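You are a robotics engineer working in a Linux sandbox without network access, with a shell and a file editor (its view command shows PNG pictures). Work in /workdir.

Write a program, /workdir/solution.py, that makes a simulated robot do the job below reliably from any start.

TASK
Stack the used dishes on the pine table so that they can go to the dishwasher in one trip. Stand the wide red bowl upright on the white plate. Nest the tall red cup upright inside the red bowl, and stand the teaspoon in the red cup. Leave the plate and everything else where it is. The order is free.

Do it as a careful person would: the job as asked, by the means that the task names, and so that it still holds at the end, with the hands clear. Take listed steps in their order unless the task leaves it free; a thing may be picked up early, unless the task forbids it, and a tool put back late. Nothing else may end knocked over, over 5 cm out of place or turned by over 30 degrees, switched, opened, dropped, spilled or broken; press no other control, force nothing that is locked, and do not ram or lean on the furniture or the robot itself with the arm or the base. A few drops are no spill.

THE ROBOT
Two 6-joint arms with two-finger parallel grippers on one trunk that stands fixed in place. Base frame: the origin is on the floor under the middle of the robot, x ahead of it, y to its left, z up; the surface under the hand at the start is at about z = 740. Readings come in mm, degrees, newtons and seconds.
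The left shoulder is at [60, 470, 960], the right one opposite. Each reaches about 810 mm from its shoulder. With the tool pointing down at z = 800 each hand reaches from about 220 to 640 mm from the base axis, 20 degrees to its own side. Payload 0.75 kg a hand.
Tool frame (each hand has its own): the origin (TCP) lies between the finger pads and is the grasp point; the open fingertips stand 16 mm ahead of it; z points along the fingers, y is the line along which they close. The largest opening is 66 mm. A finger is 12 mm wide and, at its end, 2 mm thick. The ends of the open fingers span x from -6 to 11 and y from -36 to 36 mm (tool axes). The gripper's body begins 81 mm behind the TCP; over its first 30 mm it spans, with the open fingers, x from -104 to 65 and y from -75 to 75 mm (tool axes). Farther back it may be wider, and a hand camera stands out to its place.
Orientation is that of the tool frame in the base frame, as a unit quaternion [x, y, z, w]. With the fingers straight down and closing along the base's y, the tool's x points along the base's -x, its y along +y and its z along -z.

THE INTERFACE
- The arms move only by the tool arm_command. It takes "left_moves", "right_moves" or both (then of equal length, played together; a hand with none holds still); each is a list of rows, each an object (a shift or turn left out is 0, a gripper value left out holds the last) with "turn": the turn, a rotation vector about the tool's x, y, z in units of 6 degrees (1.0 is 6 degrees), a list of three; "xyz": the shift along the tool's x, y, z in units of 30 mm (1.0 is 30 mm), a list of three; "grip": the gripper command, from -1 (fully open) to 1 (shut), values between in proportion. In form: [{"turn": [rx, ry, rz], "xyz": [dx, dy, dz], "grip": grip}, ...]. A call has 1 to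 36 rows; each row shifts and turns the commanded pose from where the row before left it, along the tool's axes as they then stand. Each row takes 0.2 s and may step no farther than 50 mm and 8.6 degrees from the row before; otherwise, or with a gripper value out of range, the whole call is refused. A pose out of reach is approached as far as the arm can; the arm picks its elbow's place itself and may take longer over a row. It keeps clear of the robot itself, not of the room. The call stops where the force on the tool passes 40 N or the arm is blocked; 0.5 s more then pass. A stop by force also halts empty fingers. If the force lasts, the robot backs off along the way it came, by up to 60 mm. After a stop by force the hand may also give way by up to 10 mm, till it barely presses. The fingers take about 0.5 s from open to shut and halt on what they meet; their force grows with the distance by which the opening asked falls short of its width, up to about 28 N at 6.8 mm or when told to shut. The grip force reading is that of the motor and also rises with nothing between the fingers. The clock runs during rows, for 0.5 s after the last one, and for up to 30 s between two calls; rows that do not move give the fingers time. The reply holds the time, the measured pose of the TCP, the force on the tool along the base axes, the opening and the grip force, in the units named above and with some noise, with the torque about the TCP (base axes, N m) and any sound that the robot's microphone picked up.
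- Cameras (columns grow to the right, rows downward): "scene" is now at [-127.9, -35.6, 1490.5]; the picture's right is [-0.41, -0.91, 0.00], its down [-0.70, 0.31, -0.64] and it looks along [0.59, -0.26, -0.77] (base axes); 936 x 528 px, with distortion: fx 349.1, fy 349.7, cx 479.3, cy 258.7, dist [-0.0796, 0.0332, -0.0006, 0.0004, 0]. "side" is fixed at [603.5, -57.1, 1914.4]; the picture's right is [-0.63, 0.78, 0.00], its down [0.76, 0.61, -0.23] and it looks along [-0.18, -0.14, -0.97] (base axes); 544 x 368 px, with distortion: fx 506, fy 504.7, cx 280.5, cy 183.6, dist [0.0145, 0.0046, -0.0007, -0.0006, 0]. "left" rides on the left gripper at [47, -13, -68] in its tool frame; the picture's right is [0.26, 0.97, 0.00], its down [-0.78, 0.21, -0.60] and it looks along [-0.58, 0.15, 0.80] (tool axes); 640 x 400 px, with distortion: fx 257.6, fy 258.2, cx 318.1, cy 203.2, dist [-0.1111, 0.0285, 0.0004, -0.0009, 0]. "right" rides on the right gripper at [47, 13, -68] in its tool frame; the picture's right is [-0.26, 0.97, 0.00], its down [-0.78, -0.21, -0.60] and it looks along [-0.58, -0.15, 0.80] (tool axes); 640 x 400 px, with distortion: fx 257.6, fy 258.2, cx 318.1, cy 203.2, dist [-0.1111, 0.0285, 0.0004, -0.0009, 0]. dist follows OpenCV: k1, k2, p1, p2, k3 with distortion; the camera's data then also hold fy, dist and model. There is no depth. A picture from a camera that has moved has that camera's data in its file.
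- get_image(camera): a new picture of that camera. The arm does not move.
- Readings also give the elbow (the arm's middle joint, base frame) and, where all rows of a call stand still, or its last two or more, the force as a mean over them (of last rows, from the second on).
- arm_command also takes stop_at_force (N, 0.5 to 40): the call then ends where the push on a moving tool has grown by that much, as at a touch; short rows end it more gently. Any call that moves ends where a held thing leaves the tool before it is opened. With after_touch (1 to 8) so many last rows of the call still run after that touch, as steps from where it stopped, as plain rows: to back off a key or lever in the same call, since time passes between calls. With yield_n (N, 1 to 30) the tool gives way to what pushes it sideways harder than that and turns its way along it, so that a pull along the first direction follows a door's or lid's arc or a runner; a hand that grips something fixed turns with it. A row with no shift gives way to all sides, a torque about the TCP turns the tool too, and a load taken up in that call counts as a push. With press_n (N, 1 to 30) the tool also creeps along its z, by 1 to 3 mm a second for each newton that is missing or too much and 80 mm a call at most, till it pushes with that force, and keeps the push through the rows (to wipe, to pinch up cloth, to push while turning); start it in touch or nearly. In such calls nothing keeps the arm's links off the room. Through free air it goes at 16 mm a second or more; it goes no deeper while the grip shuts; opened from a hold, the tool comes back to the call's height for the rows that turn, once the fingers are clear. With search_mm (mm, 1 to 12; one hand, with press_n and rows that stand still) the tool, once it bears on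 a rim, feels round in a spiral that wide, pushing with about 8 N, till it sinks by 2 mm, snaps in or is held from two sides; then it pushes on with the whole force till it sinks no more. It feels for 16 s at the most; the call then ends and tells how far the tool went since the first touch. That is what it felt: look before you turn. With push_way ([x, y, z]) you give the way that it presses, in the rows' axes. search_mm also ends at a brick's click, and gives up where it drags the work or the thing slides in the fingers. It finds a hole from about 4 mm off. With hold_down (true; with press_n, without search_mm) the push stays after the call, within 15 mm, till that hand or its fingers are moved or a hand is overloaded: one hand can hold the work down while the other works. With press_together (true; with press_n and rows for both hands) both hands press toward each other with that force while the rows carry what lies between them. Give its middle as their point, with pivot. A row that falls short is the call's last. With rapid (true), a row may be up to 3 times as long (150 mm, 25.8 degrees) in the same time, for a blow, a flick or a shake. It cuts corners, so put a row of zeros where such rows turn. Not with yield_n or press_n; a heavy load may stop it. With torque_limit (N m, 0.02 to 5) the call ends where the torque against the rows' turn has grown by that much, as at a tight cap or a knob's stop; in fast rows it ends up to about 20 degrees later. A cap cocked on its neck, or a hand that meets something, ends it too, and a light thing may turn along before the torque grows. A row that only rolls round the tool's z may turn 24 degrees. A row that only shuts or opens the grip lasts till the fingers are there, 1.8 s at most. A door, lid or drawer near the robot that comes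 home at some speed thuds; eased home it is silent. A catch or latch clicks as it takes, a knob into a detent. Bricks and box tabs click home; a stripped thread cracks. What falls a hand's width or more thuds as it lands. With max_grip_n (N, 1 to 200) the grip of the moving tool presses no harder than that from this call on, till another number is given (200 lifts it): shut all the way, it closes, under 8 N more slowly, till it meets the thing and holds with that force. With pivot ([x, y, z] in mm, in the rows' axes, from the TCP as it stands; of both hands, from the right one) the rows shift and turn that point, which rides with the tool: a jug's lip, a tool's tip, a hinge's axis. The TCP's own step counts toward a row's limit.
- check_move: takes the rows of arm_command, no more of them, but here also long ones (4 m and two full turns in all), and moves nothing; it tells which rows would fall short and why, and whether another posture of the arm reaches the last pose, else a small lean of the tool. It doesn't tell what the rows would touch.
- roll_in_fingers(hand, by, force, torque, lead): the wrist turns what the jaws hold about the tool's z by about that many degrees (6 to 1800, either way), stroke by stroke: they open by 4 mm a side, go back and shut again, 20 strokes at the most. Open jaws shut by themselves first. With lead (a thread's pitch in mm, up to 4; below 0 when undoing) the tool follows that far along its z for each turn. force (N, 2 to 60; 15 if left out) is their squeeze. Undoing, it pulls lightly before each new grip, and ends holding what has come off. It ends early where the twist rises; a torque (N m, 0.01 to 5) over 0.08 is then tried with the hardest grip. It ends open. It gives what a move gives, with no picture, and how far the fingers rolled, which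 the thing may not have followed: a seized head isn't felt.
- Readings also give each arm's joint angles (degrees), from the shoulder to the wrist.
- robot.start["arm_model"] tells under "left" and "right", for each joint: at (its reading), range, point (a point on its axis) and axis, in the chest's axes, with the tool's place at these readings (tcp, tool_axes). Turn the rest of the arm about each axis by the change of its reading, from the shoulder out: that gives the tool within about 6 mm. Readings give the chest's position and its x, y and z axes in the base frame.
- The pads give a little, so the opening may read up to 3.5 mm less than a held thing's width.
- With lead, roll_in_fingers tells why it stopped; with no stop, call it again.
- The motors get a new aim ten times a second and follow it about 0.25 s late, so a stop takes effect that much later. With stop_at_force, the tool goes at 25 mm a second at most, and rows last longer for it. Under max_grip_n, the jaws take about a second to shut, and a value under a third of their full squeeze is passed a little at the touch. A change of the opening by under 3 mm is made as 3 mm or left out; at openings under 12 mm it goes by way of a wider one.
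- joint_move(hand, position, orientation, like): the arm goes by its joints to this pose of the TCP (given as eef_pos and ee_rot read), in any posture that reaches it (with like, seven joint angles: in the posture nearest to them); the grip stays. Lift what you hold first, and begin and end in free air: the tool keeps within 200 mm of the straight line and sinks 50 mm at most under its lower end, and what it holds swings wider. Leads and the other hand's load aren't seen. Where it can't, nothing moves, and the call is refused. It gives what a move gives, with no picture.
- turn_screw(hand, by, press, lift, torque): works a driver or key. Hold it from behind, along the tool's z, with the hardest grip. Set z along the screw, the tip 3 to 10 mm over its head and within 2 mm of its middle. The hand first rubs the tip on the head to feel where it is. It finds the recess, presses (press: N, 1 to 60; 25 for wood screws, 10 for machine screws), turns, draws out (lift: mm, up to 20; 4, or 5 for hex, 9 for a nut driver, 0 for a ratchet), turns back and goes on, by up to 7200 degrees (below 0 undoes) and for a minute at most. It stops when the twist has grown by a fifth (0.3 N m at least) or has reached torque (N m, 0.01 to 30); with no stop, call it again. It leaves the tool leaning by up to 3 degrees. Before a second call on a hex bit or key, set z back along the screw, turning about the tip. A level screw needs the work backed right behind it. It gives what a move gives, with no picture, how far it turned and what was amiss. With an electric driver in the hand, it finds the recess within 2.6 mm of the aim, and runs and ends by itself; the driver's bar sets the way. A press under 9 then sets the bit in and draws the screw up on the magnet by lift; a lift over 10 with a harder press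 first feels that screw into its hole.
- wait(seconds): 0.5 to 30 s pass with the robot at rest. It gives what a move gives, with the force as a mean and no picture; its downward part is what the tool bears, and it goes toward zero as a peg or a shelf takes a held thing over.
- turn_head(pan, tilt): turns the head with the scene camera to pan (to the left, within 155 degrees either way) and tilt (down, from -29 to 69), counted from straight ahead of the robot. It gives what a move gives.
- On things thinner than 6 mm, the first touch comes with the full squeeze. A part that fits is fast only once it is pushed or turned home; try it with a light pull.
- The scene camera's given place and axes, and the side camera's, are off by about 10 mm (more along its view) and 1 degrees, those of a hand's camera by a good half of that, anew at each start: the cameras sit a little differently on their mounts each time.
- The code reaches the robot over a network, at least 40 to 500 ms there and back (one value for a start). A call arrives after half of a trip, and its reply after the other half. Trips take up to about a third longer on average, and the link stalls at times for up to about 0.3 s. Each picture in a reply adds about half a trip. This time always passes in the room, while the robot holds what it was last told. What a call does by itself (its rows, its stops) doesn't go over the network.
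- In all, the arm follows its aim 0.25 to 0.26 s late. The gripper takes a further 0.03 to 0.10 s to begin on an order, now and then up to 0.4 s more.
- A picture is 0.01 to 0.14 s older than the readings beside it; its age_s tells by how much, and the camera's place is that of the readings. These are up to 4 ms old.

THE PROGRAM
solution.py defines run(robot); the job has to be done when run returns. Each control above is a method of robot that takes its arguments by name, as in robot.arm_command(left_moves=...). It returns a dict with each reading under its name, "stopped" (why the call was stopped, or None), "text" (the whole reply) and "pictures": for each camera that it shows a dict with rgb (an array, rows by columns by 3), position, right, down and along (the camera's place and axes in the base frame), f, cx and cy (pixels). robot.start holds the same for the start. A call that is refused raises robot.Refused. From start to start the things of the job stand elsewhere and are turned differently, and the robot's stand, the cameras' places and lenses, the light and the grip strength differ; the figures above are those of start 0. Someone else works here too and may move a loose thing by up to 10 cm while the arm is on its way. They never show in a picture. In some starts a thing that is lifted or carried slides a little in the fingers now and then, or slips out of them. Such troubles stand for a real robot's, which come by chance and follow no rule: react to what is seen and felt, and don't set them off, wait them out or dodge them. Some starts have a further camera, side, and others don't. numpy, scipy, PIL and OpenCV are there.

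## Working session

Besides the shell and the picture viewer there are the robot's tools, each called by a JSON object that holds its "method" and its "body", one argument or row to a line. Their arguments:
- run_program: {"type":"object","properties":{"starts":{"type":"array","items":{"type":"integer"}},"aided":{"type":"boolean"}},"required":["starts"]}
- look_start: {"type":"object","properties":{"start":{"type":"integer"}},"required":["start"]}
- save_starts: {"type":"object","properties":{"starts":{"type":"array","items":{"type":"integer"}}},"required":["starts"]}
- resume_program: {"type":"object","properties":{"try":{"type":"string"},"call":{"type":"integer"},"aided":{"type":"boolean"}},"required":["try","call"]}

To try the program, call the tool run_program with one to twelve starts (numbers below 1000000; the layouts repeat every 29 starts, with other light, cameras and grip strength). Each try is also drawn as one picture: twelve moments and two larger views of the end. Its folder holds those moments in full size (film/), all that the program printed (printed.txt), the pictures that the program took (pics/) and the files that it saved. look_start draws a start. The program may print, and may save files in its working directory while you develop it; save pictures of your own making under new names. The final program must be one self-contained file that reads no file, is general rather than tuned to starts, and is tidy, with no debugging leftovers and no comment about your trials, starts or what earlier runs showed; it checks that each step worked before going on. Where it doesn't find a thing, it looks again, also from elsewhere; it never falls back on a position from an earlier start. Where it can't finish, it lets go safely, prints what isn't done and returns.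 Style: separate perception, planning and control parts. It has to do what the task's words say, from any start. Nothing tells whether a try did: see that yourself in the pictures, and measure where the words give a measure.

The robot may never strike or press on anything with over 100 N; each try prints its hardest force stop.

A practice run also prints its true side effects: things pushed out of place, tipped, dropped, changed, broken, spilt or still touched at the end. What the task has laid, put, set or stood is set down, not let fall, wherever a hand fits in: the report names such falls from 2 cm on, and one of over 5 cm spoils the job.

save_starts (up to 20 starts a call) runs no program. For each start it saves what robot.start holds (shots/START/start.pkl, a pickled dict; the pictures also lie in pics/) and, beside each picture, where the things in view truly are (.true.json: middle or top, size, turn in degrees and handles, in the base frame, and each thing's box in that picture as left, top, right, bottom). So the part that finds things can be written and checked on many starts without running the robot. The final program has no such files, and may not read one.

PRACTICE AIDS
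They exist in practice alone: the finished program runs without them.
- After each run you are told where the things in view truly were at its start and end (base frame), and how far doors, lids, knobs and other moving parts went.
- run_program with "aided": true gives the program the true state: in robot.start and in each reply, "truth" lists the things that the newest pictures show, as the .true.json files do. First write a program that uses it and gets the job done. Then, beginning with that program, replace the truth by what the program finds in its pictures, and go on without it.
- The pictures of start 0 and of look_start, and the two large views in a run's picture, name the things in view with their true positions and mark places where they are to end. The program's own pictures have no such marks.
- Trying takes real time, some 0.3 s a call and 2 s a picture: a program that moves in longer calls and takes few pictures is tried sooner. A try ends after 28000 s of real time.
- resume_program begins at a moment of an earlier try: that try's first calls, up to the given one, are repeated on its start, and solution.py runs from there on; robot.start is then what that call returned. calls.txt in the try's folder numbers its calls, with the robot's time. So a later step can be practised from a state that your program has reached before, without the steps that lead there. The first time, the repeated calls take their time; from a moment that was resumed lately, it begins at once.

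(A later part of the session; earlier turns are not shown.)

```bash
cd /workdir && cat src/p3_planning.py
```

```text
# ======================================================================================
# Planning
# ======================================================================================

OPENING = {BOWL: 44.0, CUP: 36.0}
GRIP_DEPTH = {BOWL: 16.0, CUP: 22.0}  # how far the TCP goes below the rim
SPOON_OPENING, HANDOVER_OPENING, SPOON_RELEASE = 26.0, 40.0, 16.0
SPOON_SLANTS = (-12, -6, 0, 6)  # in the cup; below zero its tip comes under the hand
APPROACH = 72.0  # how far from a grasp the hand stops to look
HOVER = {shape: support.height - SEAT[shape] + 25 for shape, support in SUPPORT.items()}  # over its seat, a dish is clear


def rim_grips(shape, most):
    """Tool poses, in a dish's frame, that pinch its rim at +x, and how far each leans along the rim.

    Each goes as deep as the inner finger has room for.
    """
    flip, lean = grid([-90, 90], span(most, 15)).T
    height = shape.height - np.arange(GRIP_DEPTH[shape], -5, -2.0)[:, None]
    wall = shift((shape.radius(height) - WALL / 2)[..., None] * X + height[..., None] * Z) \
        @ turn(Y, 180 + np.degrees(np.arctan(shape.slope(height))))
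    grips = wall @ turn(Z, flip) @ turn(Y, lean) @ shift(-PAD_X * X)
    room = shape.distance(carry(grips, finger_points(OPENING[shape], 1.5))).min(-1)
    return grips[np.argmax(np.minimum(room, 5), 0), np.arange(len(lean))], np.abs(lean)


def rim_way(shape, grip):
    """The direction, in a dish's frame, in which the hand slides up the wall and off the rim."""
    return unit(unit(grip[..., :3, 3] * [1, 1, 0]) * shape.slope(shape.height - GRIP_DEPTH[shape]) + Z)


def neck_grips(hold, leans, rolls):
    """Tool poses, in the spoon's frame, that straddle its neck with a fingertip on the table.

    The pads meet at hold from the handle's end; the tool leans along the handle and rolls round it.
    """
    flip, lean, roll = grid([0, 180], leans, rolls).T
    tool = shift(spoon_axis(hold)) @ turn(X, roll) @ turn(Y, 180 - lean) @ turn(Z, flip) @ shift([-PAD_X, 0, -FINGER[0, 0]])
    lowest = carry(tool, finger_points(SPOON_OPENING))[..., 2].min(1)
    tool = turn(X, roll) @ shift((lowest / -np.cos(np.radians(roll)))[:, None] * Z) @ turn(X, -roll) @ tool
    return shift((hold - carry(tool, PINCH[None])[:, 0, :1]) * X) @ tool


def handle_grips(hold, leans):
    """Tool poses, in the spoon's frame, that take the handle by its faces from behind its end."""
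    flip, lean = grid([-90, 90], leans).T
    rise = angle_between(spoon_axis(hold + 12) - spoon_axis(hold - 12), X)
    return shift(spoon_axis(hold)) @ turn(Y, -rise) @ turn(Z, lean) @ turn(Y, 90) @ turn(Z, flip) @ shift(-PINCH)


# Only the arched neck can be taken well from the table, and only a grip on the handle reaches into the cup.
NECK, HANDLE = 64.0, 21.0
OFFERING_GRIPS = neck_grips(NECK, np.arange(-45, 16, 7.5), span(24, 8))  # these leave the handle free
FETCHING_GRIPS = np.concatenate([neck_grips(hold, span(45, 7.5), span(32, 8)) for hold in NECK + np.array([0, -16, -32, 16])])
HANDLE_GRIPS = handle_grips(HANDLE, span(40, 20))


def hands_gap(giving, taking):
    """The least distance between two hands at these tool poses."""
    def balls(tool):
        hand = np.r_[HAND_BALLS, as_balls(finger_points(HANDOVER_OPENING, 12))]
        return carry(tool, hand[:, :3]), hand[:, 3]

    (a, a_radii), (b, b_radii) = balls(giving), balls(taking)
    return (np.linalg.norm(a[:, None] - b[..., None, :, :], axis=-1) - a_radii[:, None] - b_radii).min((-1, -2))


def spoon_in_cup(grip, slant):
    """The pose, in the cup's frame, at which a hanging spoon is best let go, and how far it then falls."""
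    along = unit(SPOON_TIP - carry(grip, PINCH[None])[0])
    across = unit(np.cross(along, grip[:3, 2] + 0.01 * grip[:3, 0]))
    at_tip = shift(SPOON_TIP)
    at_tip[:3, :3] = np.c_[along, across, np.cross(along, across)]
    offset, fall = grid(span(16, 2), np.arange(8, 41, 2)).T
    poses = shift(np.c_[offset, 0 * fall, CUP.floor_height + fall]) @ turn(Y, 90 + slant) @ inverse(at_tip)
    spoon = carry(poses, spoon_points())
    wall = CUP.radius(spoon[..., 2]) - WALL - np.hypot(spoon[..., 0], spoon[..., 1])
    hand = CUP.distance(carry(poses @ grip, finger_points(SPOON_RELEASE, 1.5)))
    room = np.minimum(wall.min(-1) - 2, hand.min(-1))
    best = np.argmax(np.where(np.abs(offset) < 9 + abs(slant), np.minimum(room, 4) * 20 + 0.3 * room - fall, -np.inf))
    return poses[best], fall[best] if room[best] > 2.5 else np.inf


def spoon_lift(pose, bowl):
    """The motion that raises a lying spoon, and draws it out if it lies under the bowl's rim."""
    out = (carry(pose, spoon_points()) - bowl.foot) * [1, 1, 0]
    nearest = min(out, key=np.linalg.norm)
    return shift(45 * Z + max(BOWL.rim + 35 - np.linalg.norm(nearest), 0) * unit(nearest))


def over_cup(cup, goals):
    """The poses from which the spoon is lowered to the goals, with its tip over the cup's middle."""
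    return shift(cup.foot + (CUP.height + 30) * Z - carry(goals, SPOON_TIP[None])[..., 0, :]) @ goals


@dataclass
class Transfer:
    """How one hand takes a thing and sets it down. Tool poses are in the thing's frame."""

    side: str
    grip: np.ndarray
    standoff: np.ndarray
    goal: np.ndarray  # the thing's pose at the end
    sweep: np.ndarray  # joint angles that the arm passes on the way
    merit: float


class Planner:
    """Finds grasps, viewpoints and routes that the arms can reach and that touch nothing."""

    EASY_LOW, EASY_HIGH = np.array([-170, -98, 36, -168, 10, -168]), np.array([170, 64, 150, 168, 120, 168])

    def __init__(self, rig):
        self.rig = rig
        self.variety = 0.0  # how far choices stray from the best, so that what has failed is not repeated
        self.random = np.random.default_rng(0)

    def vary(self, scores):
        return scores + self.variety * self.random.standard_normal(np.shape(scores))

    def ease(self, joints):
        """By how many degrees joint angles keep within the range where the arm moves well."""
        return np.nan_to_num(np.minimum(joints - self.EASY_LOW, self.EASY_HIGH - joints).min(-1), nan=-99)

    def hull(self, side, joints):
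        """Balls that cover an arm with its hand."""
        balls = np.r_[HAND_BALLS, [[0, y, z, 24] for y in (-36, 0, 36) for z in (-5, -45)]]
        hand = as_balls(carry(self.rig.hand_pose(side, joints), balls[:, :3]), balls[:, 3])
        return np.concatenate([hand, self.rig.kinematics[side].links(joints)], -2)

    def apart(self, side, joints, other_joints):
        """Least distance from an arm to the other one in any of its postures."""
        other = self.hull(other_side(side), np.atleast_2d(other_joints)).reshape(-1, 4)
        balls = np.nan_to_num(self.hull(side, joints))
        distance, nearest = cKDTree(other[:, :3]).query(balls[..., :3])
        return (distance - balls[..., 3] - other[nearest, 3]).min(-1)

    def room(self, side, joints, scene, opening=None, load=None):
        """Clearance of an arm from the trunk, the table and the scene, with its fingers and load if given."""
        tool = self.rig.hand_pose(side, joints)
        hand = HAND_BALLS if opening is None else np.r_[HAND_BALLS, as_balls(finger_points(opening))]
        hand = as_balls(carry(tool, hand[:, :3]), hand[:, 3])
        held = [as_balls(load.points(tool))] if load else []
        balls = np.concatenate([hand, *held, self.rig.kinematics[side].links(joints)[..., 3:, :]], -2)
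        return np.nan_to_num(np.min([(hand[..., 0] - hand[..., 3]).min(-1) - TRUNK_FRONT,
                                     (balls[..., 2] - balls[..., 3]).min(-1) - TABLE_Z, scene.clearance(balls)], 0))

    def merit(self, side, poses, scene, opening, held=None):
        """How good it is to work at each pose of the tool; below zero it is not possible.

        The fingers may touch the dish that is given as held, or without one the table, but nothing else.
        """
        joints = self.rig.joints_for(side, poses)
        merit = np.minimum(self.ease(joints), 25)
        fit = merit > 0
        points = carry(poses[fit], finger_points(opening))
        fingers = scene.without(held).clearance(as_balls(points))
        if held is not None:
            fingers = np.minimum(fingers, points[..., 2].min(-1) - TABLE_Z)
        merit[fit] = np.minimum(merit[fit], np.minimum(self.room(side, joints[fit], scene) - 8, 2 * (fingers - 3)))
        return merit

    def route(self, side, poses, scene, opening, load=None, other_joints=None, margin=35):
        """Joint angles along the poses, raised where something is in the way; None if there is no way."""
        lifts = np.arange(0, 301, 20.0)
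        joints = self.rig.joints_for(side, shift(lifts[:, None, None] * Z) @ poses)
        room = self.room(side, joints, scene, opening, load)
        if other_joints is not None:
            room = np.minimum(room, self.apart(side, joints, other_joints))
        ease = self.ease(joints)
        free = (ease > min(ease[0, 0], 0) - 5) & (room >= margin)
        if not free.any(0).all():
            return None
        covered = np.r_[0, np.cumsum(np.linalg.norm(np.diff(poses[:, :2, 3], axis=0), axis=1))]
        needed = lifts[np.argmax(free, 0)]
        levels = np.ceil((needed - 0.7 * np.abs(covered[:, None] - covered)).max(1) / 20).astype(int)
        levels, columns = np.minimum(levels, (free * np.arange(len(lifts))[:, None]).max(0)), np.arange(len(poses))
        if not free[levels, columns].all():
            return None
        path = np.r_[joints[:levels[0], 0], joints[levels, columns], joints[:levels[-1], -1][::-1]]
        return path if np.abs(np.diff(path, axis=0)).max() < 25 else None

    def travel(self, side, start, end, scene, opening, other_joints=None, load=None):
        """A way from one posture to another, for an empty hand or for one that holds the spoon."""
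        for margin, vias in product((45, 25, 3), ([], [self.home(side)])):
            corners = np.array([start, *vias, end])
            joints = resample(corners, np.linspace(0, 1, len(corners)), np.linspace(0, 1, 41))
            path = self.route(side, self.rig.hand_pose(side, joints), scene, opening, load, other_joints, margin)
            if path is not None:
                return path
        return None

    def carry_route(self, load, start, end, scene, other_joints=None):
        """A low way from one pose of a held dish to another."""
        poses = blend(start, end, np.linspace(0, 1, 31)) @ load.grip
        for margin in (22, 10):
            path = self.route(load.side, poses, scene.without(load.shape), 0, load, other_joints, margin)
            if path is not None:
                return path
        return None

    # ---- Looking ---------------------------------------------------------------------

    def looking_at(self, side, target, heading, tilt, roll, distance):
        """Joint angles that put the target in the camera's clear view, just over the fingertips."""
        sign = 1 if side == "right" else -1
        sight = [47, 13 * sign, -68] + np.asarray(distance)[..., None] * unit(np.array([-0.3, -0.12 * sign, 0.95]))
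        return self.rig.joints_for(side, shift(target) @ turn(Z, heading) @ turn(Y, 180 - np.asarray(tilt))
                                   @ turn(Z, roll) @ shift(-sight))

    def home(self, side):
        """A posture beside the work, from which the hand's camera sees the table."""
        sign = 1 if side == "right" else -1
        return self.rig.kinematics[side].solve(shift([320, -430 * sign, 1090]) @ turn(Z, 80 * sign) @ turn(Y, 160))

    def viewpoints(self, side, target, distances, scene, other_joints, tilts=(0, 15, 30, 45, 60), rolls=span(60, 30)):
        """Free postures from which a hand's camera sees the target, and where it then is."""
        joints = self.looking_at(side, target, *grid(np.arange(0, 360, 20), tilts, rolls, distances).T)
        joints = joints[self.ease(joints) > 10]
        joints = joints[self.room(side, joints, scene, FULL_OPENING) > 55]
        joints = joints[self.apart(side, joints, other_joints) > 60]
        return joints, carry(self.rig.hand_pose(side, joints), np.array([[47, 0, -68]]))[:, 0]

    def unblocked(self, side, joints, eyes, target):
        """How far an arm keeps from the lines of sight to the target; joints or eyes may be many."""
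        hull = self.hull(side, joints)[..., None, :]
        sight = eyes[..., None, None, :] + np.linspace(0, 0.9, 20)[:, None] * (target - eyes)[..., None, None, :]
        return (np.linalg.norm(sight - hull[..., :3], axis=-1) - hull[..., 3]).min((-1, -2))

    def lookout(self, side, joints, target, sweep, scene, head, spots):
        """A posture that shows the target from the side, clear of the other arm's sweep and of the head's view."""
        options, eyes = self.viewpoints(side, target, (320, 400, 480, 560), scene, sweep, tilts=(30, 45, 60))
        if not len(options):
            return self.home(side)
        score = (np.minimum(self.unblocked(other_side(side), sweep[-1], eyes, target), 50)
                 + 0.4 * sum(np.minimum(self.unblocked(side, options, head, spot), 60) for spot in spots)
                 - np.abs(60 - angle_between(eyes - target, Z)) - 0.08 * np.linalg.norm(eyes - target, axis=1)
                 - 0.05 * np.abs(options - joints).sum(1))
        return options[np.argmax(self.vary(score))]

    def new_viewpoint(self, side, target, used, scene, other_joints):
        """A posture that shows the target and is as unlike the used ones as can be."""
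        options, _ = self.viewpoints(side, target, (380, 460), scene, other_joints)
        options = options[(np.abs(options[:, 3]) < 70) & (np.abs(options[:, 5]) < 110)
                          & (self.rig.hand_pose(side, options)[:, 2, 3] > TABLE_Z + 240)]
        if not len(options):
            return self.home(side)
        novelty = np.linalg.norm((options[:, None] - np.array(used)) * [1, 1, 1, 0.7, 1, 0.3], axis=-1).min(1)
        return options[np.argmax(self.vary(novelty))]

    def views_into(self, cup, scene):
        """For each hand that has one, the posture that best shows the inside of the cup; best first."""
        mouth = cup.foot + CUP.height * Z
        found = []
        for side in SIDES:
            options, eyes = self.viewpoints(side, mouth, (160, 190, 220), scene, self.home(other_side(side)),
                                            tilts=np.arange(0, 46, 7.5), rolls=span(180, 20))
            cost = angle_between(eyes - mouth, Z) + 0.03 * self.vary(np.abs(options - self.home(side))).sum(1)
            if len(options):
                found.append((cost.min(), side, options[np.argmin(cost)]))
        return [(side, joints) for _, side, joints in sorted(found, key=lambda option: option[0])]

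    # ---- Dishes ----------------------------------------------------------------------

    def dish_transfer(self, dish, goals, scene):
        """The best way for one hand to take a dish by its rim and stand it at one of the goals, if any."""
        grips, leans = rim_grips(dish.shape, 45 if dish.tilt < 40 else 60)
        depths = dish.shape.height - grips[:, 2, 3]
        standoffs = shift(APPROACH * rim_way(dish.shape, grips)) @ grips
        spins = turn(Z, np.arange(0, 360, 15.0))
        starts = dish.pose @ spins
        ends = (shift(np.atleast_2d(goals))[:, None] @ spins).reshape(-1, 4, 4)
        swing = np.degrees(np.arccos(np.clip((np.einsum("aij,bij->ab", starts[:, :3, :3], ends[:, :3, :3]) - 1) / 2, -1, 1)))
        uphill = np.clip(starts[:, 2, 0] / 0.3, -1, 1)  # in a leaning dish, what it holds lies on the low side
        rest = scene.without(dish.shape)

        def merits(side, poses, scene, *tools):
            return np.min([self.merit(side, poses[:, None] @ tool, scene, OPENING[dish.shape], dish.shape)
                           for tool in (grips, standoffs, *tools)], 0)

        options = []
        for side in SIDES:
            table = np.minimum(merits(side, starts, scene)[:, None],
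                               merits(side, ends, rest, shift(HOVER[dish.shape] * Z) @ grips)[None])
            taste = self.vary(12 * uphill)[:, None, None] - 0.04 * swing[..., None] - 0.2 * leans + 0.8 * depths
            score = np.where(table > 0, 0.3 * table + np.minimum(table, 10) + taste, -99)
            options += [(score.flat[k], side, *np.unravel_index(k, score.shape))
                        for k in np.argsort(-score, axis=None)[:12] if score.flat[k] > -99]
        for score, side, a, b, g in sorted(options, reverse=True):
            sweep = self.carry_route(Load(side, dish.shape, grips[g]), starts[a], ends[b], scene)
            if sweep is not None:
                return Transfer(side, spins[a] @ grips[g], spins[a] @ standoffs[g], ends[b] @ inverse(spins[a]), sweep, score)
        return None

    def dish_landing(self, load, goals, scene, aim, lift):
        """The best upright pose at one of the goals for a held dish that comes from lift above, with the tool near its aim."""
        side, shape, grip, scene = load.side, load.shape, load.grip, scene.without(load.shape)
        ends = (shift(np.atleast_2d(goals))[:, None] @ turn(Z, np.arange(0, 360, 5.0))).reshape(-1, 4, 4)
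        merit = self.merit(side, ends @ grip, scene, OPENING[shape], shape)
        above = self.ease(self.rig.joints_for(side, shift(lift * Z) @ ends @ grip))
        change = inverse(aim) @ ends @ grip
        effort = 0.03 * np.linalg.norm(change[:, :3, 3], axis=1) + 0.1 * np.linalg.norm(rotvec_of(change), axis=1)
        if merit.max() <= 0:
            raise Trouble(f"the {side} hand cannot set the {shape.name} down there")
        return ends[np.argmax(np.where(merit > 0, np.minimum(merit, 8) + np.clip(above, -25, 0) - effort, -np.inf))]

    def free_spots(self, shape, scene, count):
        """Places on the table where a dish can stand, first those that both hands reach best."""
        spots = scene.spots[scene.clearance(as_balls(carry(shift(scene.spots), shape.skin()))) > 40]
        return spots[np.argsort(np.linalg.norm(spots[:, :2] - [420, 0], axis=1))[:count]]

    # ---- The spoon -------------------------------------------------------------------

    def bare_spots(self, scene):
        """Places on the table with room for the spoon in any direction, first those that both hands reach best."""
        spots = scene.spots[scene.clearance(as_balls(scene.spots[:, None] + 20 * Z)) > 90]
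        return spots[np.argsort(np.linalg.norm(spots[:, :2] - [430, 0], axis=1))]

    def table_merit(self, side, poses, scene):
        """The merit of tool poses with the fingertips on the table or the plate, and of the way down to them."""
        return np.min([self.merit(side, shift(height * Z) @ poses, things, SPOON_OPENING)
                       for height, things in ((0, scene.without(PLATE)), (7, scene), (45, scene))], 0)

    def cup_merit(self, side, grip, scene, most_fall=17):
        """Poses at which the spoon may be let go in the cup, and their merits."""
        cup = scene.dishes[CUP]
        insides, falls = map(np.array, zip(*(spoon_in_cup(grip, slant) for slant in SPOON_SLANTS)))
        goals = cup.pose @ turn(Z, np.arange(0, 360, 15.0))[:, None] @ insides
        merit = np.min([self.merit(side, poses @ grip, scene, SPOON_RELEASE, CUP)
                        for poses in (goals, shift(60 * Z) @ goals, over_cup(cup, goals))], 0)
        taste = -0.7 * falls - 0.3 * np.abs(SPOON_SLANTS)
        return goals.reshape(-1, 4, 4), np.where((merit > 0) & (falls < most_fall), np.minimum(merit, 20) + taste, -99).ravel()

    def insertions(self, side, scene):
        """The handle grips with which a hand can stand the spoon in the cup, as (grip, best goal, merit)."""
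        options = [(grip, *self.cup_merit(side, grip, scene)) for grip in HANDLE_GRIPS]
        return [(grip, goals[np.argmax(merits)], merits.max()) for grip, goals, merits in options if merits.max() > -99]

    def swing(self, side, start, ends):
        """How far the joints turn in all from one pose of the tool to each of the others."""
        return np.nan_to_num(np.abs(self.rig.joints_for(side, ends) - self.rig.joints_for(side, start)).sum(-1))

    def spoon_route(self, load, start, end, scene):
        return self.travel(load.side, *self.rig.joints_for(load.side, np.array([start, end]) @ load.grip),
                           scene, SPOON_RELEASE, load=load)

    def exposure(self, start, spots, scene):
        """The cost of carrying the spoon to each spot: by the length of the way, and by how near it comes to the stack."""
        origin = carry(start, SPOON_MIDDLE[None])[0, :2]
        way = origin + np.linspace(0, 1, 9)[:, None, None] * (spots[:, :2] - origin)
        nearest = np.linalg.norm(way - scene.dishes[PLATE].foot[:2], axis=-1).min(0)
        return 0.05 * np.linalg.norm(spots[:, :2] - origin, axis=1) + 0.2 * np.maximum(PLATE.rim + 120 - nearest, 0)

    def comfort(self, side, tools, scene):
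        """How well an arm reaches each of the tool poses in free air, and the pose behind it."""
        joints = self.rig.joints_for(side, tools[:, None] @ shift(np.outer([0, -APPROACH], Z)))
        comfort = np.minimum(self.ease(joints).min(1), 22)
        comfort[comfort > 0] = np.minimum(comfort[comfort > 0], self.room(side, joints[comfort > 0], scene).min(1) - 25)
        return comfort

    def offers(self, load, start, scene):
        """Poses, low over the bare table, in which a hand can hold the spoon out, and their merits."""
        spots = self.bare_spots(scene)[::2]
        height, heading, pitch, roll = grid([45, 90, 140], np.arange(0, 360, 30), [0, 25, 50], span(45, 45)).T
        middle = height + SPOON_MIDDLE[0] * np.sin(np.radians(pitch))
        turns = turn(Z, heading) @ turn(Y, pitch) @ turn(X, roll) @ shift(-SPOON_MIDDLE)
        poses = (shift(spots[:, None] + middle[:, None] * Z) @ turns).reshape(-1, 4, 4)
        taste = (-0.06 * height - 0.05 * np.abs(roll) - self.exposure(start, spots, scene)[:, None]).ravel()
        comfort = self.comfort(load.side, poses @ load.grip, scene)
        merits = taste + comfort - 0.05 * self.swing(load.side, start @ load.grip, poses @ load.grip)
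        return poses[comfort > 5], merits[comfort > 5]

    def handover(self, load, start, insertions, scene):
        """Where and how the other hand best takes over a spoon that is held by its neck."""
        giver, taker = load.side, other_side(load.side)
        poses, offered = self.offers(load, start, scene)
        options, plans = [], []
        for grip, goal, merit in insertions:
            gap = hands_gap(load.grip, grip)
            if gap > 18 and len(poses):
                comfort = self.comfort(taker, poses @ grip, scene)
                scores = self.vary(offered + comfort + merit + 0.3 * gap - 0.02 * self.swing(taker, goal @ grip, poses @ grip))
                scores[comfort < 5] = -np.inf
                options += [(scores[k], grip, goal, poses[k]) for k in np.argsort(-scores)[:4] if comfort[k] > 5]
        for score, grip, goal, pose in sorted(options, key=lambda option: -option[0])[:20]:
            standoff = grip @ shift(-APPROACH * Z)
            ways = (self.spoon_route(load, start, pose, scene),
                    self.travel(taker, self.home(taker), self.rig.joints_for(taker, pose @ standoff), scene,
                                HANDOVER_OPENING, self.rig.joints_for(giver, pose @ load.grip)),
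                    self.spoon_route(Load(taker, None, grip), pose, over_cup(scene.dishes[CUP], goal), scene))
            if all(way is not None for way in ways):
                sweep = np.r_[ways[2], [self.rig.joints_for(taker, goal @ grip)]]
                length = sum(np.abs(np.diff(way, axis=0)).sum() for way in ways[::2])
                plans.append((pose, Transfer(taker, grip, standoff, goal, sweep, score - 0.02 * length)))
            if len(plans) == 5:
                break
        return max(plans, key=lambda plan: plan[1].merit, default=(None, None))

    def picks(self, side, scene, grips):
        """The few best of the grips with which a hand can take the lying spoon, as (merit, grip)."""
        tools = scene.spoon @ grips
        merits = np.minimum(self.table_merit(side, tools, scene),
                            self.merit(side, spoon_lift(scene.spoon, scene.dishes[BOWL]) @ tools, scene, SPOON_OPENING))
        taste = (-0.6 * np.abs(90 - angle_between(grips[:, :3, 1], Z)) - 0.1 * angle_between(grips[:, :3, 2], -Z)
                 - 0.4 * np.abs(carry(grips, PINCH[None])[:, 0, 0] - NECK))
        scores = np.where(merits > 0, np.minimum(merits, 15) + self.vary(taste), -np.inf)
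        return [(scores[k], grips[k]) for k in np.argsort(-scores)[:4] if merits[k] > 0]

    def spoon_pickup(self, scene, insertions):
        """The best way for a hand to take the spoon from the table and offer it to the other one."""
        best, lifted = None, spoon_lift(scene.spoon, scene.dishes[BOWL]) @ scene.spoon
        for side in SIDES:
            for merit, grip in self.picks(side, scene, OFFERING_GRIPS) if insertions[other_side(side)] else []:
                pose, onward = self.handover(Load(side, None, grip), lifted, insertions[other_side(side)], scene)
                if onward is not None and (best is None or merit + onward.merit > best.merit):
                    best = Transfer(side, grip, shift(45 * Z) @ grip, pose, None, merit + onward.merit)
        return best

    def spoon_relocation(self, scene, insertions):
        """A way to lay the spoon elsewhere, so that a hand can then take it and offer it to the other one."""
        goals = lying_spoon(np.concatenate([np.c_[scene.spots[:, :2], np.full(len(scene.spots), heading)]
                                            for heading in range(0, 360, 20)]))
        goals = goals[scene.clearance(as_balls(carry(goals, spoon_points()))) > 35]
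        onward = np.full(len(goals), -99.0)
        for side, grip in product(SIDES, neck_grips(NECK, [-15, 0], [0])):
            if insertions[other_side(side)]:
                onward = np.maximum(onward, np.minimum(self.table_merit(side, goals @ grip, scene), 18))
        goals, onward = goals[onward > 8], onward[onward > 8]
        options, lifted = [], spoon_lift(scene.spoon, scene.dishes[BOWL]) @ scene.spoon
        onward -= self.exposure(lifted, carry(goals, SPOON_MIDDLE[None])[:, 0], scene)
        for side in SIDES:
            for merit, grip in self.picks(side, scene, FETCHING_GRIPS):
                merits = self.table_merit(side, goals @ grip, scene)
                scores = merit + np.minimum(merits, 15) + onward - 0.05 * self.swing(side, lifted @ grip, goals @ grip)
                options += [(scores[k], side, grip, goals[k]) for k in np.argsort(-scores)[:5] if merits[k] > 0]
        for score, side, grip, goal in sorted(options, key=lambda option: -option[0])[:20]:
            if self.spoon_route(Load(side, None, grip), lifted, shift(45 * Z) @ goal, scene) is not None:
                return Transfer(side, grip, shift(45 * Z) @ grip, goal, None, score)
        return None

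    def _nearest(self, load, goals, merits, start):
        """The best of the goals for a spoon that is already in the hand, if any will do."""
        scores = np.where(merits > -99, merits - 0.4 * self.swing(load.side, start, goals @ load.grip), -np.inf)
        return goals[np.argmax(scores)] if merits.max(initial=-99) > -99 else None

    def cup_landing(self, load, scene, start):
        return self._nearest(load, *self.cup_merit(load.side, load.grip, scene, most_fall=33), start)

    def table_landing(self, load, scene, start):
        """A pose in which a held spoon, or a fingertip, rests on the bare table, with the spoon as low as can be."""
        heading, pitch, roll = grid(np.arange(0, 360, 30), np.arange(0, 46, 15), [0, 90, 270]).T
        turns = turn(Z, heading) @ turn(Y, pitch) @ turn(X, roll) @ shift(-SPOON_MIDDLE)
        lowest = carry(turns, np.r_[spoon_points(), carry(load.grip, finger_points(SPOON_OPENING))])[..., 2].min(1)
        spots = self.bare_spots(scene)[::2]
        goals = (shift(spots[:, None] - lowest[:, None] * Z) @ turns).reshape(-1, 4, 4)
        merits = self.table_merit(load.side, goals @ load.grip, scene)
        return self._nearest(load, goals, np.where(merits > 0, 3000 + merits + 20 * np.tile(lowest, len(spots)), -99), start)
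```

```bash
cd /workdir && cat src/p4_control.py
```

```text
# ======================================================================================
# Control
# ======================================================================================

FAST, STEADY, SLOW, CREEP = 36.0, 20.0, 10.0, 4.0  # mm a row
TOUCH = 3.0  # N
STIFFNESS = 1.0  # N for each mm that the command lies beyond the hand
SAG = np.array([0, -0.7, 0, 0, 0, 0])  # degrees by which the joints are aimed off, to bear the arm's weight
THINNEST, THICKEST = 0.6, 12.0  # what the opening reads on a rim or a handle
EDGEWISE = 3.4  # it reads more on the edges of the spoon, and less on its faces
HEAD_TILT = 52.0


class Arm:
    """One arm. Poses are where the hand truly is, by the rig's estimate."""

    def __init__(self, body, side):
        self.body, self.side = body, side
        self.kinematics = body.rig.kinematics[side]
        self.command = self.joints  # the joint angles that the motors aim at
        self.trim = SAG  # added to a command, against sag and friction
        self.drifted = False

    def reading(self, name):
        return self.body.readings[f"{self.side}_{name}"]

    @property
    def joints(self):
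        return np.array(self.reading("joint angles"))[Kinematics.JOINTS]

    @property
    def pose(self):
        return self.body.rig.hand_pose(self.side, self.joints)

    @property
    def aim(self):
        """The pose that the hand has last been sent to."""
        return self.body.rig.hand_pose(self.side, self.command - self.trim)

    @property
    def opening(self):
        return self.reading("grip_width")

    def send(self, rows, **options):
        self.body.readings = self.body.robot.arm_command(**{f"{self.side}_moves": rows}, **options)
        if self.body.readings["stopped"] or "out of reach" in self.body.readings["text"]:
            self.abort(self.body.readings["stopped"] or "out of reach")

    def abort(self, reason):
        """A move has ended early: go on from where the arm is."""
        self.command, self.trim, self.drifted = self.joints, np.zeros(6), True
        raise Trouble(f"the {self.side} arm stopped: {reason}")

    def follow(self, waypoints, pace):
        """Move through joint angles, at pace mm a row."""
        if waypoints is None:
            raise Trouble(f"the {self.side} arm has no free way")
        corners = np.r_[[self.command], np.atleast_2d(waypoints) + self.trim]
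        if not np.isfinite(corners).all():
            raise Trouble(f"out of the {self.side} arm's reach")
        dense = resample(corners, np.arange(len(corners)), np.linspace(0, len(corners) - 1, 12 * len(corners) - 11))
        shifts, turns = self._steps(dense)
        effort = np.maximum(np.linalg.norm(shifts, axis=1), 5 * np.linalg.norm(turns, axis=1)) / pace
        effort = np.r_[0, np.cumsum(effort + 1e-6)]
        path = resample(dense, effort, np.linspace(0, effort[-1], int(effort[-1]) + 2))
        rows = [{"xyz": (d / 30).tolist(), "turn": (r / 6).tolist()} for d, r in zip(*self._steps(path))]
        for first in range(0, len(rows), 36):
            self.send(rows[first:first + 36])
        self.command = path[-1]
        miss = inverse(self.aim) @ self.pose
        if np.linalg.norm(miss[:3, 3]) > 50 or np.linalg.norm(rotvec_of(miss)) > 10:
            self.abort("far from its aim")

    def _steps(self, path):
        poses = self.kinematics.forward(path)
        steps = inverse(poses[:-1]) @ poses[1:]
        return steps[:, :3, 3], rotvec_of(steps)

    def line(self, pose, pace):
        """Move the hand in a straight line."""
        self.follow(self.body.rig.joints_for(self.side, blend(self.aim, pose, np.linspace(0.125, 1, 8))), pace)

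    def settle(self, pose, tolerance=2.0, tries=4):
        """In free air, trim the command until the readings show the hand at the pose."""
        wanted = self.body.rig.joints_for(self.side, pose)
        for _ in range(tries):
            miss = inverse(pose) @ self.pose
            if np.linalg.norm(miss[:3, 3]) < tolerance and np.linalg.norm(rotvec_of(miss)) < tolerance:
                return
            self.trim = np.clip(self.trim + 0.8 * (wanted - self.joints), -3, 3)
            self.follow(wanted, SLOW)

    def reach(self, pose, pace=SLOW, **limits):
        self.line(pose, pace)
        self.settle(pose, **limits)

    def rise_to(self, pose):
        """Leave a thing. The arm trails most on its way up, so it is first seen to rise."""
        self.reach(shift(12 * Z) @ self.pose, tolerance=7)
        self.reach(pose, tolerance=10)

    def back_off(self):
        """Open the hand and draw it back along its fingers."""
        self.grip(max(HANDOVER_OPENING, self.opening))
        self.reach(self.pose @ shift(-12 * Z), tolerance=7)
        self.line(self.aim @ shift((12 - APPROACH) * Z), STEADY)

    def touch_down(self):
        """Sink, by some 25 mm at most, until the hand or its load bears lightly on something. Returns how far."""
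        before, aim = self.pose, self.aim
        down = self.kinematics.forward(self.command)[:3, :3].T @ -Z
        self.send([{}] * 8, press_n=TOUCH, push_way=down.tolist())
        sunk = before[2, 3] - self.pose[2, 3]
        lowered = self.body.rig.joints_for(self.side, shift(-(sunk + TOUCH / STIFFNESS) * Z) @ aim)
        if np.isfinite(lowered).all():
            self.command = lowered + self.trim
        self.drifted = True
        return sunk

    def renew_command(self):
        """A press moves the motors' aim by an untold amount; in free air, give them a known one."""
        if self.drifted:
            pose = self.kinematics.forward(self.command)
            self.body.readings = self.body.robot.joint_move(
                hand=self.side, position=pose[:3, 3].tolist(),
                orientation=Rotation.from_matrix(pose[:3, :3]).as_quat().tolist())
            self.drifted = False

    def ease_off(self):
        """Take the push off fingertips that rest on the table, so that they can slide."""
        self.line(shift(5 * Z) @ self.aim, CREEP)

    def grip(self, opening):
        """Move the fingers; if they catch on what the tips rest on, the stop frees them for a second go."""
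        rows = [{"grip": 1 - 2 * opening / FULL_OPENING}]
        try:
            self.send(rows)
        except Trouble:
            self.send(rows)

    def pinches(self):
        """Whether the shut fingers have something between them; in doubt they are shut once more."""
        if not THINNEST < self.opening < THICKEST:
            self.grip(0)
        return self.opening > THINNEST


class Body:
    """The robot with its newest readings, its cameras and the rig that calibrates them."""

    def __init__(self, robot):
        self.robot, self.readings = robot, robot.start
        chest = np.array(robot.start["chest position"])
        self.rig = Rig({side: Kinematics(robot.start["arm_model"][side], chest) for side in SIDES})
        self.arms = {side: Arm(self, side) for side in SIDES}

    def look(self, camera):
        picture = self.robot.get_image(camera=camera)["pictures"][camera]
        view = View(camera, picture, self.arms[camera].joints if camera in SIDES else None)
        return self.place(view)

    def place(self, view):
        self.rig.place(view)
        balls, fingers = [], []
        for side, arm in self.arms.items():
            balls.append(self.rig.kinematics[side].links(arm.joints))
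            if side != view.camera:
                balls.append(as_balls(carry(arm.pose, HAND_BALLS[:, :3]), HAND_BALLS[:, 3]))
            points = finger_points(arm.opening)
            for finger in (points[points[:, 1] * sign >= 0] for sign in (-1, 1)):
                if (carry(inverse(view.pose) @ arm.pose, finger)[:, 2] > 0).all() or side == view.camera:
                    fingers.append(carry(arm.pose, finger))
        view.mark_robot(np.concatenate(balls), fingers)
        return view

    def turn_head(self, pan, tilt):
        self.readings = self.robot.turn_head(pan=pan, tilt=tilt)
```

```bash
cd /workdir && cat src/p5_job.py
```

```text
# ======================================================================================
# The job
# ======================================================================================

ROUNDS = 20  # the most steps that are tried, repeats included
SPOON_SEEN = 0.28  # the least likeness that counts as a sight of the spoon
STEPS = {BOWL: "standing the bowl on the plate", CUP: "nesting the cup upright in the bowl"}
LAST_GAP = 11.0  # at this height over its seat a dish is centred for the last time


class Job:
    def __init__(self, robot):
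        self.body = Body(robot)
        self.rig, self.arms = self.body.rig, self.body.arms
        self.planner = Planner(self.rig)
        self.scene = Scene()
        self.load = None
        self.table_votes, self.table = 0, None
        self.refuted = []  # poses at which a close look showed no spoon
        self.head = None  # where the scene camera is, once the cameras are calibrated
        self.spoon_let_go = False

    def work(self):
        """Look, do the next step that is not done, and so on until all are done."""
        setbacks = 0
        for _ in range(ROUNDS):
            self.planner.variety = min(3.0 * max(setbacks - 1, 0), 9)
            try:
                self.withdraw()
                if self.head is None:
                    self.calibrate()
                views = self.survey()
                if not self.scene.seated(BOWL):
                    self.move_dish(BOWL)
                elif not self.scene.seated(CUP):
                    self.move_dish(CUP)
                elif self.locate_spoon(views):
                    self.move_spoon()
                else:
                    self.withdraw()
                    print("Done: the bowl is on the plate, the cup in the bowl and the spoon in the cup.")
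                    return
                setbacks = 0
            except (Trouble, self.body.robot.Refused) as trouble:
                print(f"Trying again: {trouble}")
                setbacks += 1
        self.give_up()

    def give_up(self):
        for attempt in range(4):
            try:
                if attempt and self.load:
                    self.let_go()
                self.withdraw()
                break
            except (Trouble, self.body.robot.Refused) as trouble:
                print(f"Could not withdraw: {trouble}")
        missing = [step for shape, step in STEPS.items() if not self.scene.seated(shape)]
        print("Not done: " + "; ".join(missing + ["standing the spoon in the cup."]))

    def let_go(self):
        """Lower what is held straight down until it rests on something, and open the hand."""
        arm = self.arms[self.load.side]
        for _ in range(15):
            if arm.touch_down() < 5:
                break
        arm.grip(OPENING[CUP])
        self.load = None

    # ---- Holding ---------------------------------------------------------------------

    def take_hold(self, load):
        """Shut the fingers; unless they plainly meet a rim or the spoon's edges, open them again on the spot."""
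        arm = self.arms[load.side]
        opening, self.load = arm.opening, load
        arm.grip(0)
        if not (arm.pinches() and (THINNEST if load.shape else EDGEWISE) < arm.opening < THICKEST):
            arm.grip(opening)
            self.load = None
            raise Trouble(f"the {load.side} hand has no good grip")

    def holds(self):
        """Whether the load is in the hand. A thin thing may sink into the pads, so in doubt the cameras decide."""
        shape, arm = self.load.shape, self.arms[self.load.side]
        if arm.pinches():
            return True
        if shape is None:
            return find_held_spoon(self.look(), arm.pose, self.load.grip)[1] > 2 * SPOON_SEEN
        return shape in self.see_dishes(self.look()) and shape.distance(carry(self.load.grip, PINCH[None]))[0] < 6

    def check_hold(self):
        if not self.holds():
            raise Trouble(f"the {self.load.side} hand has lost its load")

    # ---- Moving about ----------------------------------------------------------------

    def travel(self, side, joints, pace=FAST, load=None):
        arm = self.arms[side]
        start = arm.command - arm.trim
        if not np.allclose(joints, start, atol=1):
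            path = self.planner.travel(side, start, joints, self.scene, arm.opening, self.arms[other_side(side)].joints, load)
            arm.trim = SAG
            arm.follow(path, pace)
        if load is None:
            arm.renew_command()

    def withdraw(self):
        """Set down whatever is held and bring both arms home with open hands, the lower one first."""
        self.part_hands()
        if self.load and (self.load.shape is None or self.holds()):  # the spoon may be there unseen
            self.put_aside()
        self.load = None
        for side in sorted(SIDES, key=lambda side: self.arms[side].pose[2, 3]):
            self.travel(side, self.planner.home(side))
            if self.arms[side].opening < FULL_OPENING - 3:
                self.arms[side].grip(FULL_OPENING)

    def part_hands(self):
        """If the hands are close together, draw back each one that holds nothing."""
        for side, arm in self.arms.items():
            if self.planner.apart(side, arm.joints, self.arms[other_side(side)].joints) < 25:
                if not (self.load and self.load.side == side):
                    arm.back_off()

    def watch(self, plan, target, start):
        """Bring the free hand to where it sees the place of the work."""
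        side = other_side(plan.side)
        sweep = np.r_[[self.arms[plan.side].joints], plan.sweep[::3], plan.sweep[-1:]]
        self.travel(side, self.planner.lookout(side, self.arms[side].joints, target, sweep, self.scene, self.head, [target, start]))

    # ---- Looking ---------------------------------------------------------------------

    def look(self, cameras=("scene", *SIDES)):
        return [self.body.look(camera) for camera in cameras]

    def see_dishes(self, views, needed=(), insist=True):
        """Bring the dishes in the scene up to date; the needed ones should be in sight."""
        held = None
        if self.load and self.load.shape:
            tool = self.arms[self.load.side].pose
            held = Dish(self.load.shape, tool @ inverse(self.load.grip), (6, 6, 5))
        found = find_dishes(self.rig, views, self.scene.dishes, held, needed)
        self.scene.dishes.update(found)
        if held and held.shape in found:
            self.load.grip = inverse(found[held.shape].pose) @ self.arms[self.load.side].pose
        for shape in needed:
            if insist and shape not in found:
                raise Trouble(f"the {shape.name} is not in sight")
        return found

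    def calibrate(self):
        """Learn where the hands and cameras truly are, from several views of the dishes."""
        for pan in (0, 25, -25):
            self.body.turn_head(pan, HEAD_TILT)
            overview = self.body.look("scene")
            if len(self.see_dishes([overview])) == 3:
                break
        if len(self.scene.dishes) < 2:
            raise Trouble("the dishes are not in sight")
        middle = np.mean([dish.foot for dish in self.scene.dishes.values()], 0) + 40 * Z
        views = [overview]
        for side, arm in self.arms.items():
            used = []
            for _ in range(3):
                if used:
                    self.travel(side, self.planner.new_viewpoint(side, middle, used, self.scene, self.arms[other_side(side)].joints))
                used.append(arm.joints)
                views.append(self.body.look(side))
                displacement, contrast = find_mount(views[-1], arm.kinematics.forward(arm.joints), arm.opening)
                if contrast > 0.35:
                    self.rig.learn_mount(side, displacement)
                dishes = list(self.scene.dishes.values())
                fitted, _ = self.rig.fit([overview, views[-1]], dishes, True, [np.zeros(3), self.rig.aim(views[-1], dishes)])
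                self.scene.dishes = {dish.shape: dish for dish in fitted}
            self.travel(side, self.planner.home(side))
        for view in views:
            self.rig.place(view)
        self.table_votes = witnesses(views[1:], FLOOR_PLAN, self.scene.dishes.values())
        self.head = overview.eye

    def other_views(self):
        """Fresh views from other places, one after the other; both hands stay at home between them."""
        middle = np.array([450, 0, TABLE_Z + 40])
        used = {side: [self.planner.home(side)] for side in SIDES}
        for side, across in zip(SIDES * 3, (150, -150, -50, 50, 300, -300)):
            used[side].append(self.planner.new_viewpoint(side, middle + across * Y, used[side], self.scene,
                                                         self.arms[other_side(side)].joints))
            self.travel(side, used[side][-1])
            view = self.body.look(side)
            self.travel(side, self.planner.home(side))
            yield view

    def survey(self):
        """Find the dishes, the table and the other things on it. Returns the views."""
        views = self.look()
        elsewhere = self.other_views()
        while len(self.see_dishes(views, (PLATE, BOWL, CUP), insist=False)) < 3:
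            views.append(next(elsewhere, None))
            if views[-1] is None:
                raise Trouble("not all dishes are in sight")
        dishes = self.scene.dishes.values()
        self.table_votes = self.table_votes + witnesses(views, FLOOR_PLAN, dishes)
        self.table = find_table(*self.table_votes)
        self.scene.clutter = find_clutter(views, self.table, dishes)
        self.scene.spots = FLOOR_PLAN[::4, ::4][(self.table[::4, ::4] > 90) & (FLOOR_PLAN[::4, ::4, 0] < 650)]
        return views

    def locate_spoon(self, views):
        """Find the spoon. Returns true if it lies on the table, false if it stands in the cup."""
        if self.spoon_let_go and self.spoon_stands():
            return False
        self.spoon_let_go = False
        elsewhere = self.other_views()
        while views[-1] is not None:
            self.scene.spoon, score = find_spoon(views, self.table, self.scene.dishes[PLATE], self.refuted)
            if score > 2.1 * SPOON_SEEN:
                return True
            if len(views) == 3 and self.spoon_stands():
                return False
            views.append(next(elsewhere, None))
        raise Trouble("the spoon is not in sight")

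    def spoon_stands(self):
        """Look into the cup from above."""
        for side, joints in self.planner.views_into(self.scene.dishes[CUP], self.scene):
            self.travel(side, joints)
            views = self.look(("scene", side))
            cup = self.see_dishes(views, [CUP])[CUP]
            self.travel(side, self.planner.home(side))
            cover = floor_cover(views[1], cup)
            if cover is not None and cover > 0.1:
                return True
        return False

    # ---- Dishes ----------------------------------------------------------------------

    def move_dish(self, shape):
        if shape is BOWL and self.scene.rests_in(CUP, BOWL):
            return self.move_aside(CUP)
        dish, seat = self.scene.dishes[shape], self.scene.seat(shape)
        plan = self.planner.dish_transfer(dish, seat, self.scene)
        if plan is None:
            return self.move_aside(shape)
        self.watch(plan, seat + 0.6 * shape.height * Z, dish.foot + 40 * Z)
        self.take_dish(shape, plan)
        self.seat_dish(shape, plan.goal @ plan.grip)

    def move_aside(self, shape):
        """Stand a dish on the table where either hand can take it."""
        dish = self.scene.dishes[shape]
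        spots = self.planner.free_spots(shape, self.scene.without(shape), 40)[::5]
        plan = self.planner.dish_transfer(dish, spots, self.scene)
        if plan is None:
            raise Trouble(f"no hand can take the {shape.name}")
        self.watch(plan, plan.goal[:3, 3] + 0.6 * shape.height * Z, dish.foot + 40 * Z)
        self.take_dish(shape, plan)
        self.stand_dish(plan.goal[:3, 3], plan.goal @ plan.grip)

    def take_dish(self, shape, plan):
        arm, pose = self.arms[plan.side], self.scene.dishes[shape].pose

        def checked(tolerance):
            dish = self.see_dishes(self.look(("scene", plan.side)), [shape])[shape]
            if dish.moved_from(pose) > tolerance:
                raise Trouble(f"the {shape.name} has moved")
            return dish.pose

        self.travel(plan.side, self.rig.joints_for(plan.side, pose @ plan.standoff))
        pose = checked(20)
        arm.grip(OPENING[shape])
        arm.reach(pose @ plan.standoff, tolerance=4)
        arm.reach(pose @ plan.grip, tolerance=3.5)
        pose = checked(10)
        arm.settle(pose @ plan.grip, tolerance=3)
        self.take_hold(Load(plan.side, shape, inverse(pose) @ arm.pose))
        arm.reach(shift(20 * Z) @ arm.pose, tolerance=6)

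    def carry_dish(self, pose):
        arm, other = self.arms[self.load.side], self.arms[other_side(self.load.side)]
        start = arm.pose @ inverse(self.load.grip)
        arm.follow(self.planner.carry_route(self.load, start, pose, self.scene, other.joints), STEADY)

    def seat_dish(self, shape, aim):
        """Carry the held dish over its support, looking again at every stop, and set it down."""
        support, arm = SUPPORT[shape], self.arms[self.load.side]
        for stop in range(10):
            self.check_hold()
            dish = self.see_dishes(self.look(), [shape, support])[shape]
            if support in SUPPORT and not self.scene.seated(support):
                raise Trouble(f"the {support.name} has left its place")
            seat = self.scene.seat(shape)
            aside, height = np.hypot(*(dish.foot - seat)[:2]), (dish.foot - seat)[2]
            far = aside > 18 or dish.tilt > 15
            goal = self.planner.dish_landing(self.load, seat, self.scene, aim, HOVER[shape] if far else 0)
            aim = goal @ self.load.grip
            if far:
                self.carry_dish(shift(HOVER[shape] * Z) @ goal)
            elif height > LAST_GAP + 6 or max(aside, dish.tilt) > 1.5 + 0.1 * PLAY[shape] + 0.3 * max(stop - 4, 0):
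                if height > 3 * LAST_GAP:
                    arm.reach(shift(height * Z) @ aim, tolerance=4)
                arm.reach(shift(max(height / 4, LAST_GAP) * Z) @ aim, tolerance=1.5)
            elif support is PLATE:
                return self.set_dish_down(goal)
            else:  # a press on the bowl's sloping wall would tip it
                arm.reach(shift(min(2 + 2 * aside - height, 0) * Z) @ arm.pose, CREEP, tries=2)
                return self.release_dish()
        raise Trouble(f"the {shape.name} does not come to rest over the {support.name}")

    def set_dish_down(self, goal):
        """Lower the held dish by feel onto something flat."""
        shape, arm = self.load.shape, self.arms[self.load.side]
        for slack in (4, 6, 9):
            arm.touch_down()
            self.check_hold()
            dish = self.see_dishes(self.look(), [shape])[shape]
            if dish.foot[2] - goal[2, 3] < slack:
                return self.release_dish()
        raise Trouble(f"the {shape.name} does not go down")

    def release_dish(self):
        shape, grip, arm = self.load.shape, self.load.grip, self.arms[self.load.side]
        arm.grip(OPENING[shape])
        self.load = None
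        arm.rise_to(arm.pose @ inverse(grip) @ shift(APPROACH * rim_way(shape, grip)) @ grip)

    def put_aside(self):
        """Set the held thing down on a free part of the table."""
        side, shape, arm = self.load.side, self.load.shape, self.arms[self.load.side]
        self.travel(other_side(side), self.planner.home(other_side(side)))
        if shape:
            return self.stand_dish(self.planner.free_spots(shape, self.scene.without(shape), 60), arm.pose)
        goal = self.planner.table_landing(self.load, self.scene, arm.pose)
        if goal is None:
            return self.let_go()
        self.lay_spoon(goal)

    def stand_dish(self, spots, aim):
        """Stand the held dish on the table, at the spot that keeps the tool nearest to its aim."""
        shape, arm = self.load.shape, self.arms[self.load.side]
        for height in (30, 10):
            self.check_hold()
            self.see_dishes(self.look(), [shape], insist=False)
            goal = self.planner.dish_landing(self.load, spots, self.scene, aim, height)
            aim = goal @ self.load.grip
            if height > 10:
                self.carry_dish(shift(height * Z) @ goal)
            arm.reach(shift(height * Z) @ aim, tolerance=3)
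        self.set_dish_down(goal)

    # ---- The spoon -------------------------------------------------------------------

    def move_spoon(self):
        insertions = {side: self.planner.insertions(side, self.scene) for side in SIDES}
        plan = self.planner.spoon_pickup(self.scene, insertions)
        if plan is not None:
            self.take_spoon(plan)
            onward = self.hand_over(insertions[other_side(plan.side)])
            self.watch(onward, self.scene.dishes[CUP].foot + CUP.height * Z, self.scene.dishes[CUP].foot + 240 * Z)
            self.stand_spoon(onward.goal)
            return
        plan = self.planner.spoon_relocation(self.scene, insertions)
        if plan is None:
            self.refuted.append(self.scene.spoon)
            raise Trouble("no hand can take the spoon")
        self.take_spoon(plan)
        self.lay_spoon(plan.goal)

    def take_spoon(self, plan):
        arm, plate = self.arms[plan.side], self.scene.dishes[PLATE]
        self.travel(plan.side, self.rig.joints_for(plan.side, self.scene.spoon @ plan.standoff))
        views = self.look([plan.side])
        pose, score = refine_spoon(views, self.scene.spoon, plate, 21)
        if score < max(SPOON_SEEN, refine_spoon(views, turned_round(self.scene.spoon), plate, 21)[1]):
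            self.refuted.append(self.scene.spoon)
            raise Trouble("the spoon does not lie as it seemed to")
        if self.planner.table_merit(plan.side, (pose @ plan.grip)[None], self.scene) < -4:
            raise Trouble("the spoon has moved")
        arm.grip(40)
        arm.reach(shift(14 * Z) @ pose @ plan.grip, tolerance=3)
        pose, score = refine_spoon(self.look([plan.side]), pose, plate, 3)
        if score < SPOON_SEEN / 2:
            raise Trouble("the spoon has moved")
        arm.grip(SPOON_OPENING)
        arm.reach(shift(8 * Z) @ pose @ plan.grip, tolerance=3)
        arm.touch_down()
        arm.ease_off()
        deeper = max((pose @ plan.grip - arm.pose)[2, 3], 0)  # under a propped spoon the tips find the table lower down
        self.take_hold(Load(plan.side, None, shift(-deeper * Z) @ plan.grip))
        arm.line(spoon_lift(pose, self.scene.dishes[BOWL]) @ arm.pose, SLOW)
        self.check_hold()

    def carry_spoon(self, pose):
        side = self.load.side
        self.travel(side, self.rig.joints_for(side, pose @ self.load.grip), STEADY, self.load)

    def lay_spoon(self, goal):
        arm, grip = self.arms[self.load.side], self.load.grip
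        self.carry_spoon(shift(45 * Z) @ goal)
        arm.reach(shift(12 * Z) @ goal @ grip, tolerance=4)
        arm.touch_down()
        arm.ease_off()
        arm.grip(SPOON_OPENING)
        self.load = None
        arm.rise_to(shift(50 * Z) @ arm.pose)

    def seen_grip(self, views):
        """The way in which the hand is seen to hold the spoon, or else the way in which it last did."""
        seen, score = find_held_spoon(views, self.arms[self.load.side].pose, self.load.grip)
        return seen if score > SPOON_SEEN else self.load.grip

    def hand_over(self, insertions):
        """Pass the spoon to the other hand, which takes it by the handle. Returns that hand's plan."""
        giver, taker = self.arms[self.load.side], self.arms[other_side(self.load.side)]
        pose, plan = self.planner.handover(self.load, giver.pose @ inverse(self.load.grip), insertions, self.scene)
        if plan is None:
            raise Trouble("the spoon cannot be handed over")
        self.carry_spoon(pose)
        self.check_hold()
        taker.grip(HANDOVER_OPENING)
        self.travel(taker.side, self.rig.joints_for(taker.side, giver.pose @ inverse(self.load.grip) @ plan.standoff))
        self.check_hold()
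        self.load.grip = self.seen_grip(self.look())
        if giver.opening < EDGEWISE or hands_gap(self.load.grip, plan.grip) < 6:
            raise Trouble("the spoon has shifted in the fingers")
        pose = giver.pose @ inverse(self.load.grip)
        taker.reach(pose @ plan.standoff, tolerance=4)
        taker.reach(pose @ plan.grip, tolerance=2.5)
        taker.grip(0)
        if not (taker.pinches() and taker.opening < THICKEST):
            raise Trouble(f"the {taker.side} hand has missed the handle")
        self.load = Load(taker.side, None, inverse(pose) @ taker.pose)
        giver.back_off()
        self.check_hold()
        self.load.grip = self.seen_grip(self.look())
        return plan

    def spoon_landing(self):
        """Look at the cup and at how the spoon hangs. Returns its grip and where to let it go."""
        side, arm = self.load.side, self.arms[self.load.side]
        views = self.look()
        self.see_dishes(views, [CUP])
        if not (self.scene.seated(BOWL) and self.scene.seated(CUP)):
            raise Trouble("the stack has been disturbed")
        for grip in (self.seen_grip([view for view in views if view.camera != side]), self.load.grip):
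            goal = self.planner.cup_landing(replace(self.load, grip=grip), self.scene, arm.pose)
            if goal is not None:
                return grip, goal
        raise Trouble(f"the {side} hand cannot bring the spoon into the cup")

    def stand_spoon(self, goal):
        """Carry the held spoon over the cup, centre its tip, and lower it in."""
        arm = self.arms[self.load.side]
        self.carry_spoon(over_cup(self.scene.dishes[CUP], goal))
        for _ in range(5):
            self.check_hold()
            grip, goal = self.spoon_landing()
            hover = over_cup(self.scene.dishes[CUP], goal) @ grip
            miss = np.linalg.norm(np.subtract(*carry(np.array([hover, arm.pose]) @ inverse(grip), SPOON_TIP[None])))
            if miss > 40:
                self.carry_spoon(hover @ inverse(self.load.grip))
                continue
            arm.reach(hover, tolerance=3)
            if miss < 14:
                break
        else:
            raise Trouble("the spoon does not come to rest over the cup")
        self.check_hold()
        self.spoon_let_go = True
        arm.reach(shift(20 * Z) @ goal @ grip, tolerance=2.5)
        arm.reach(goal @ grip, CREEP, tries=2)
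        arm.grip(SPOON_RELEASE)
        self.load = None
        arm.rise_to(shift(60 * Z) @ arm.pose)


def run(robot):
    Job(robot).work()
```

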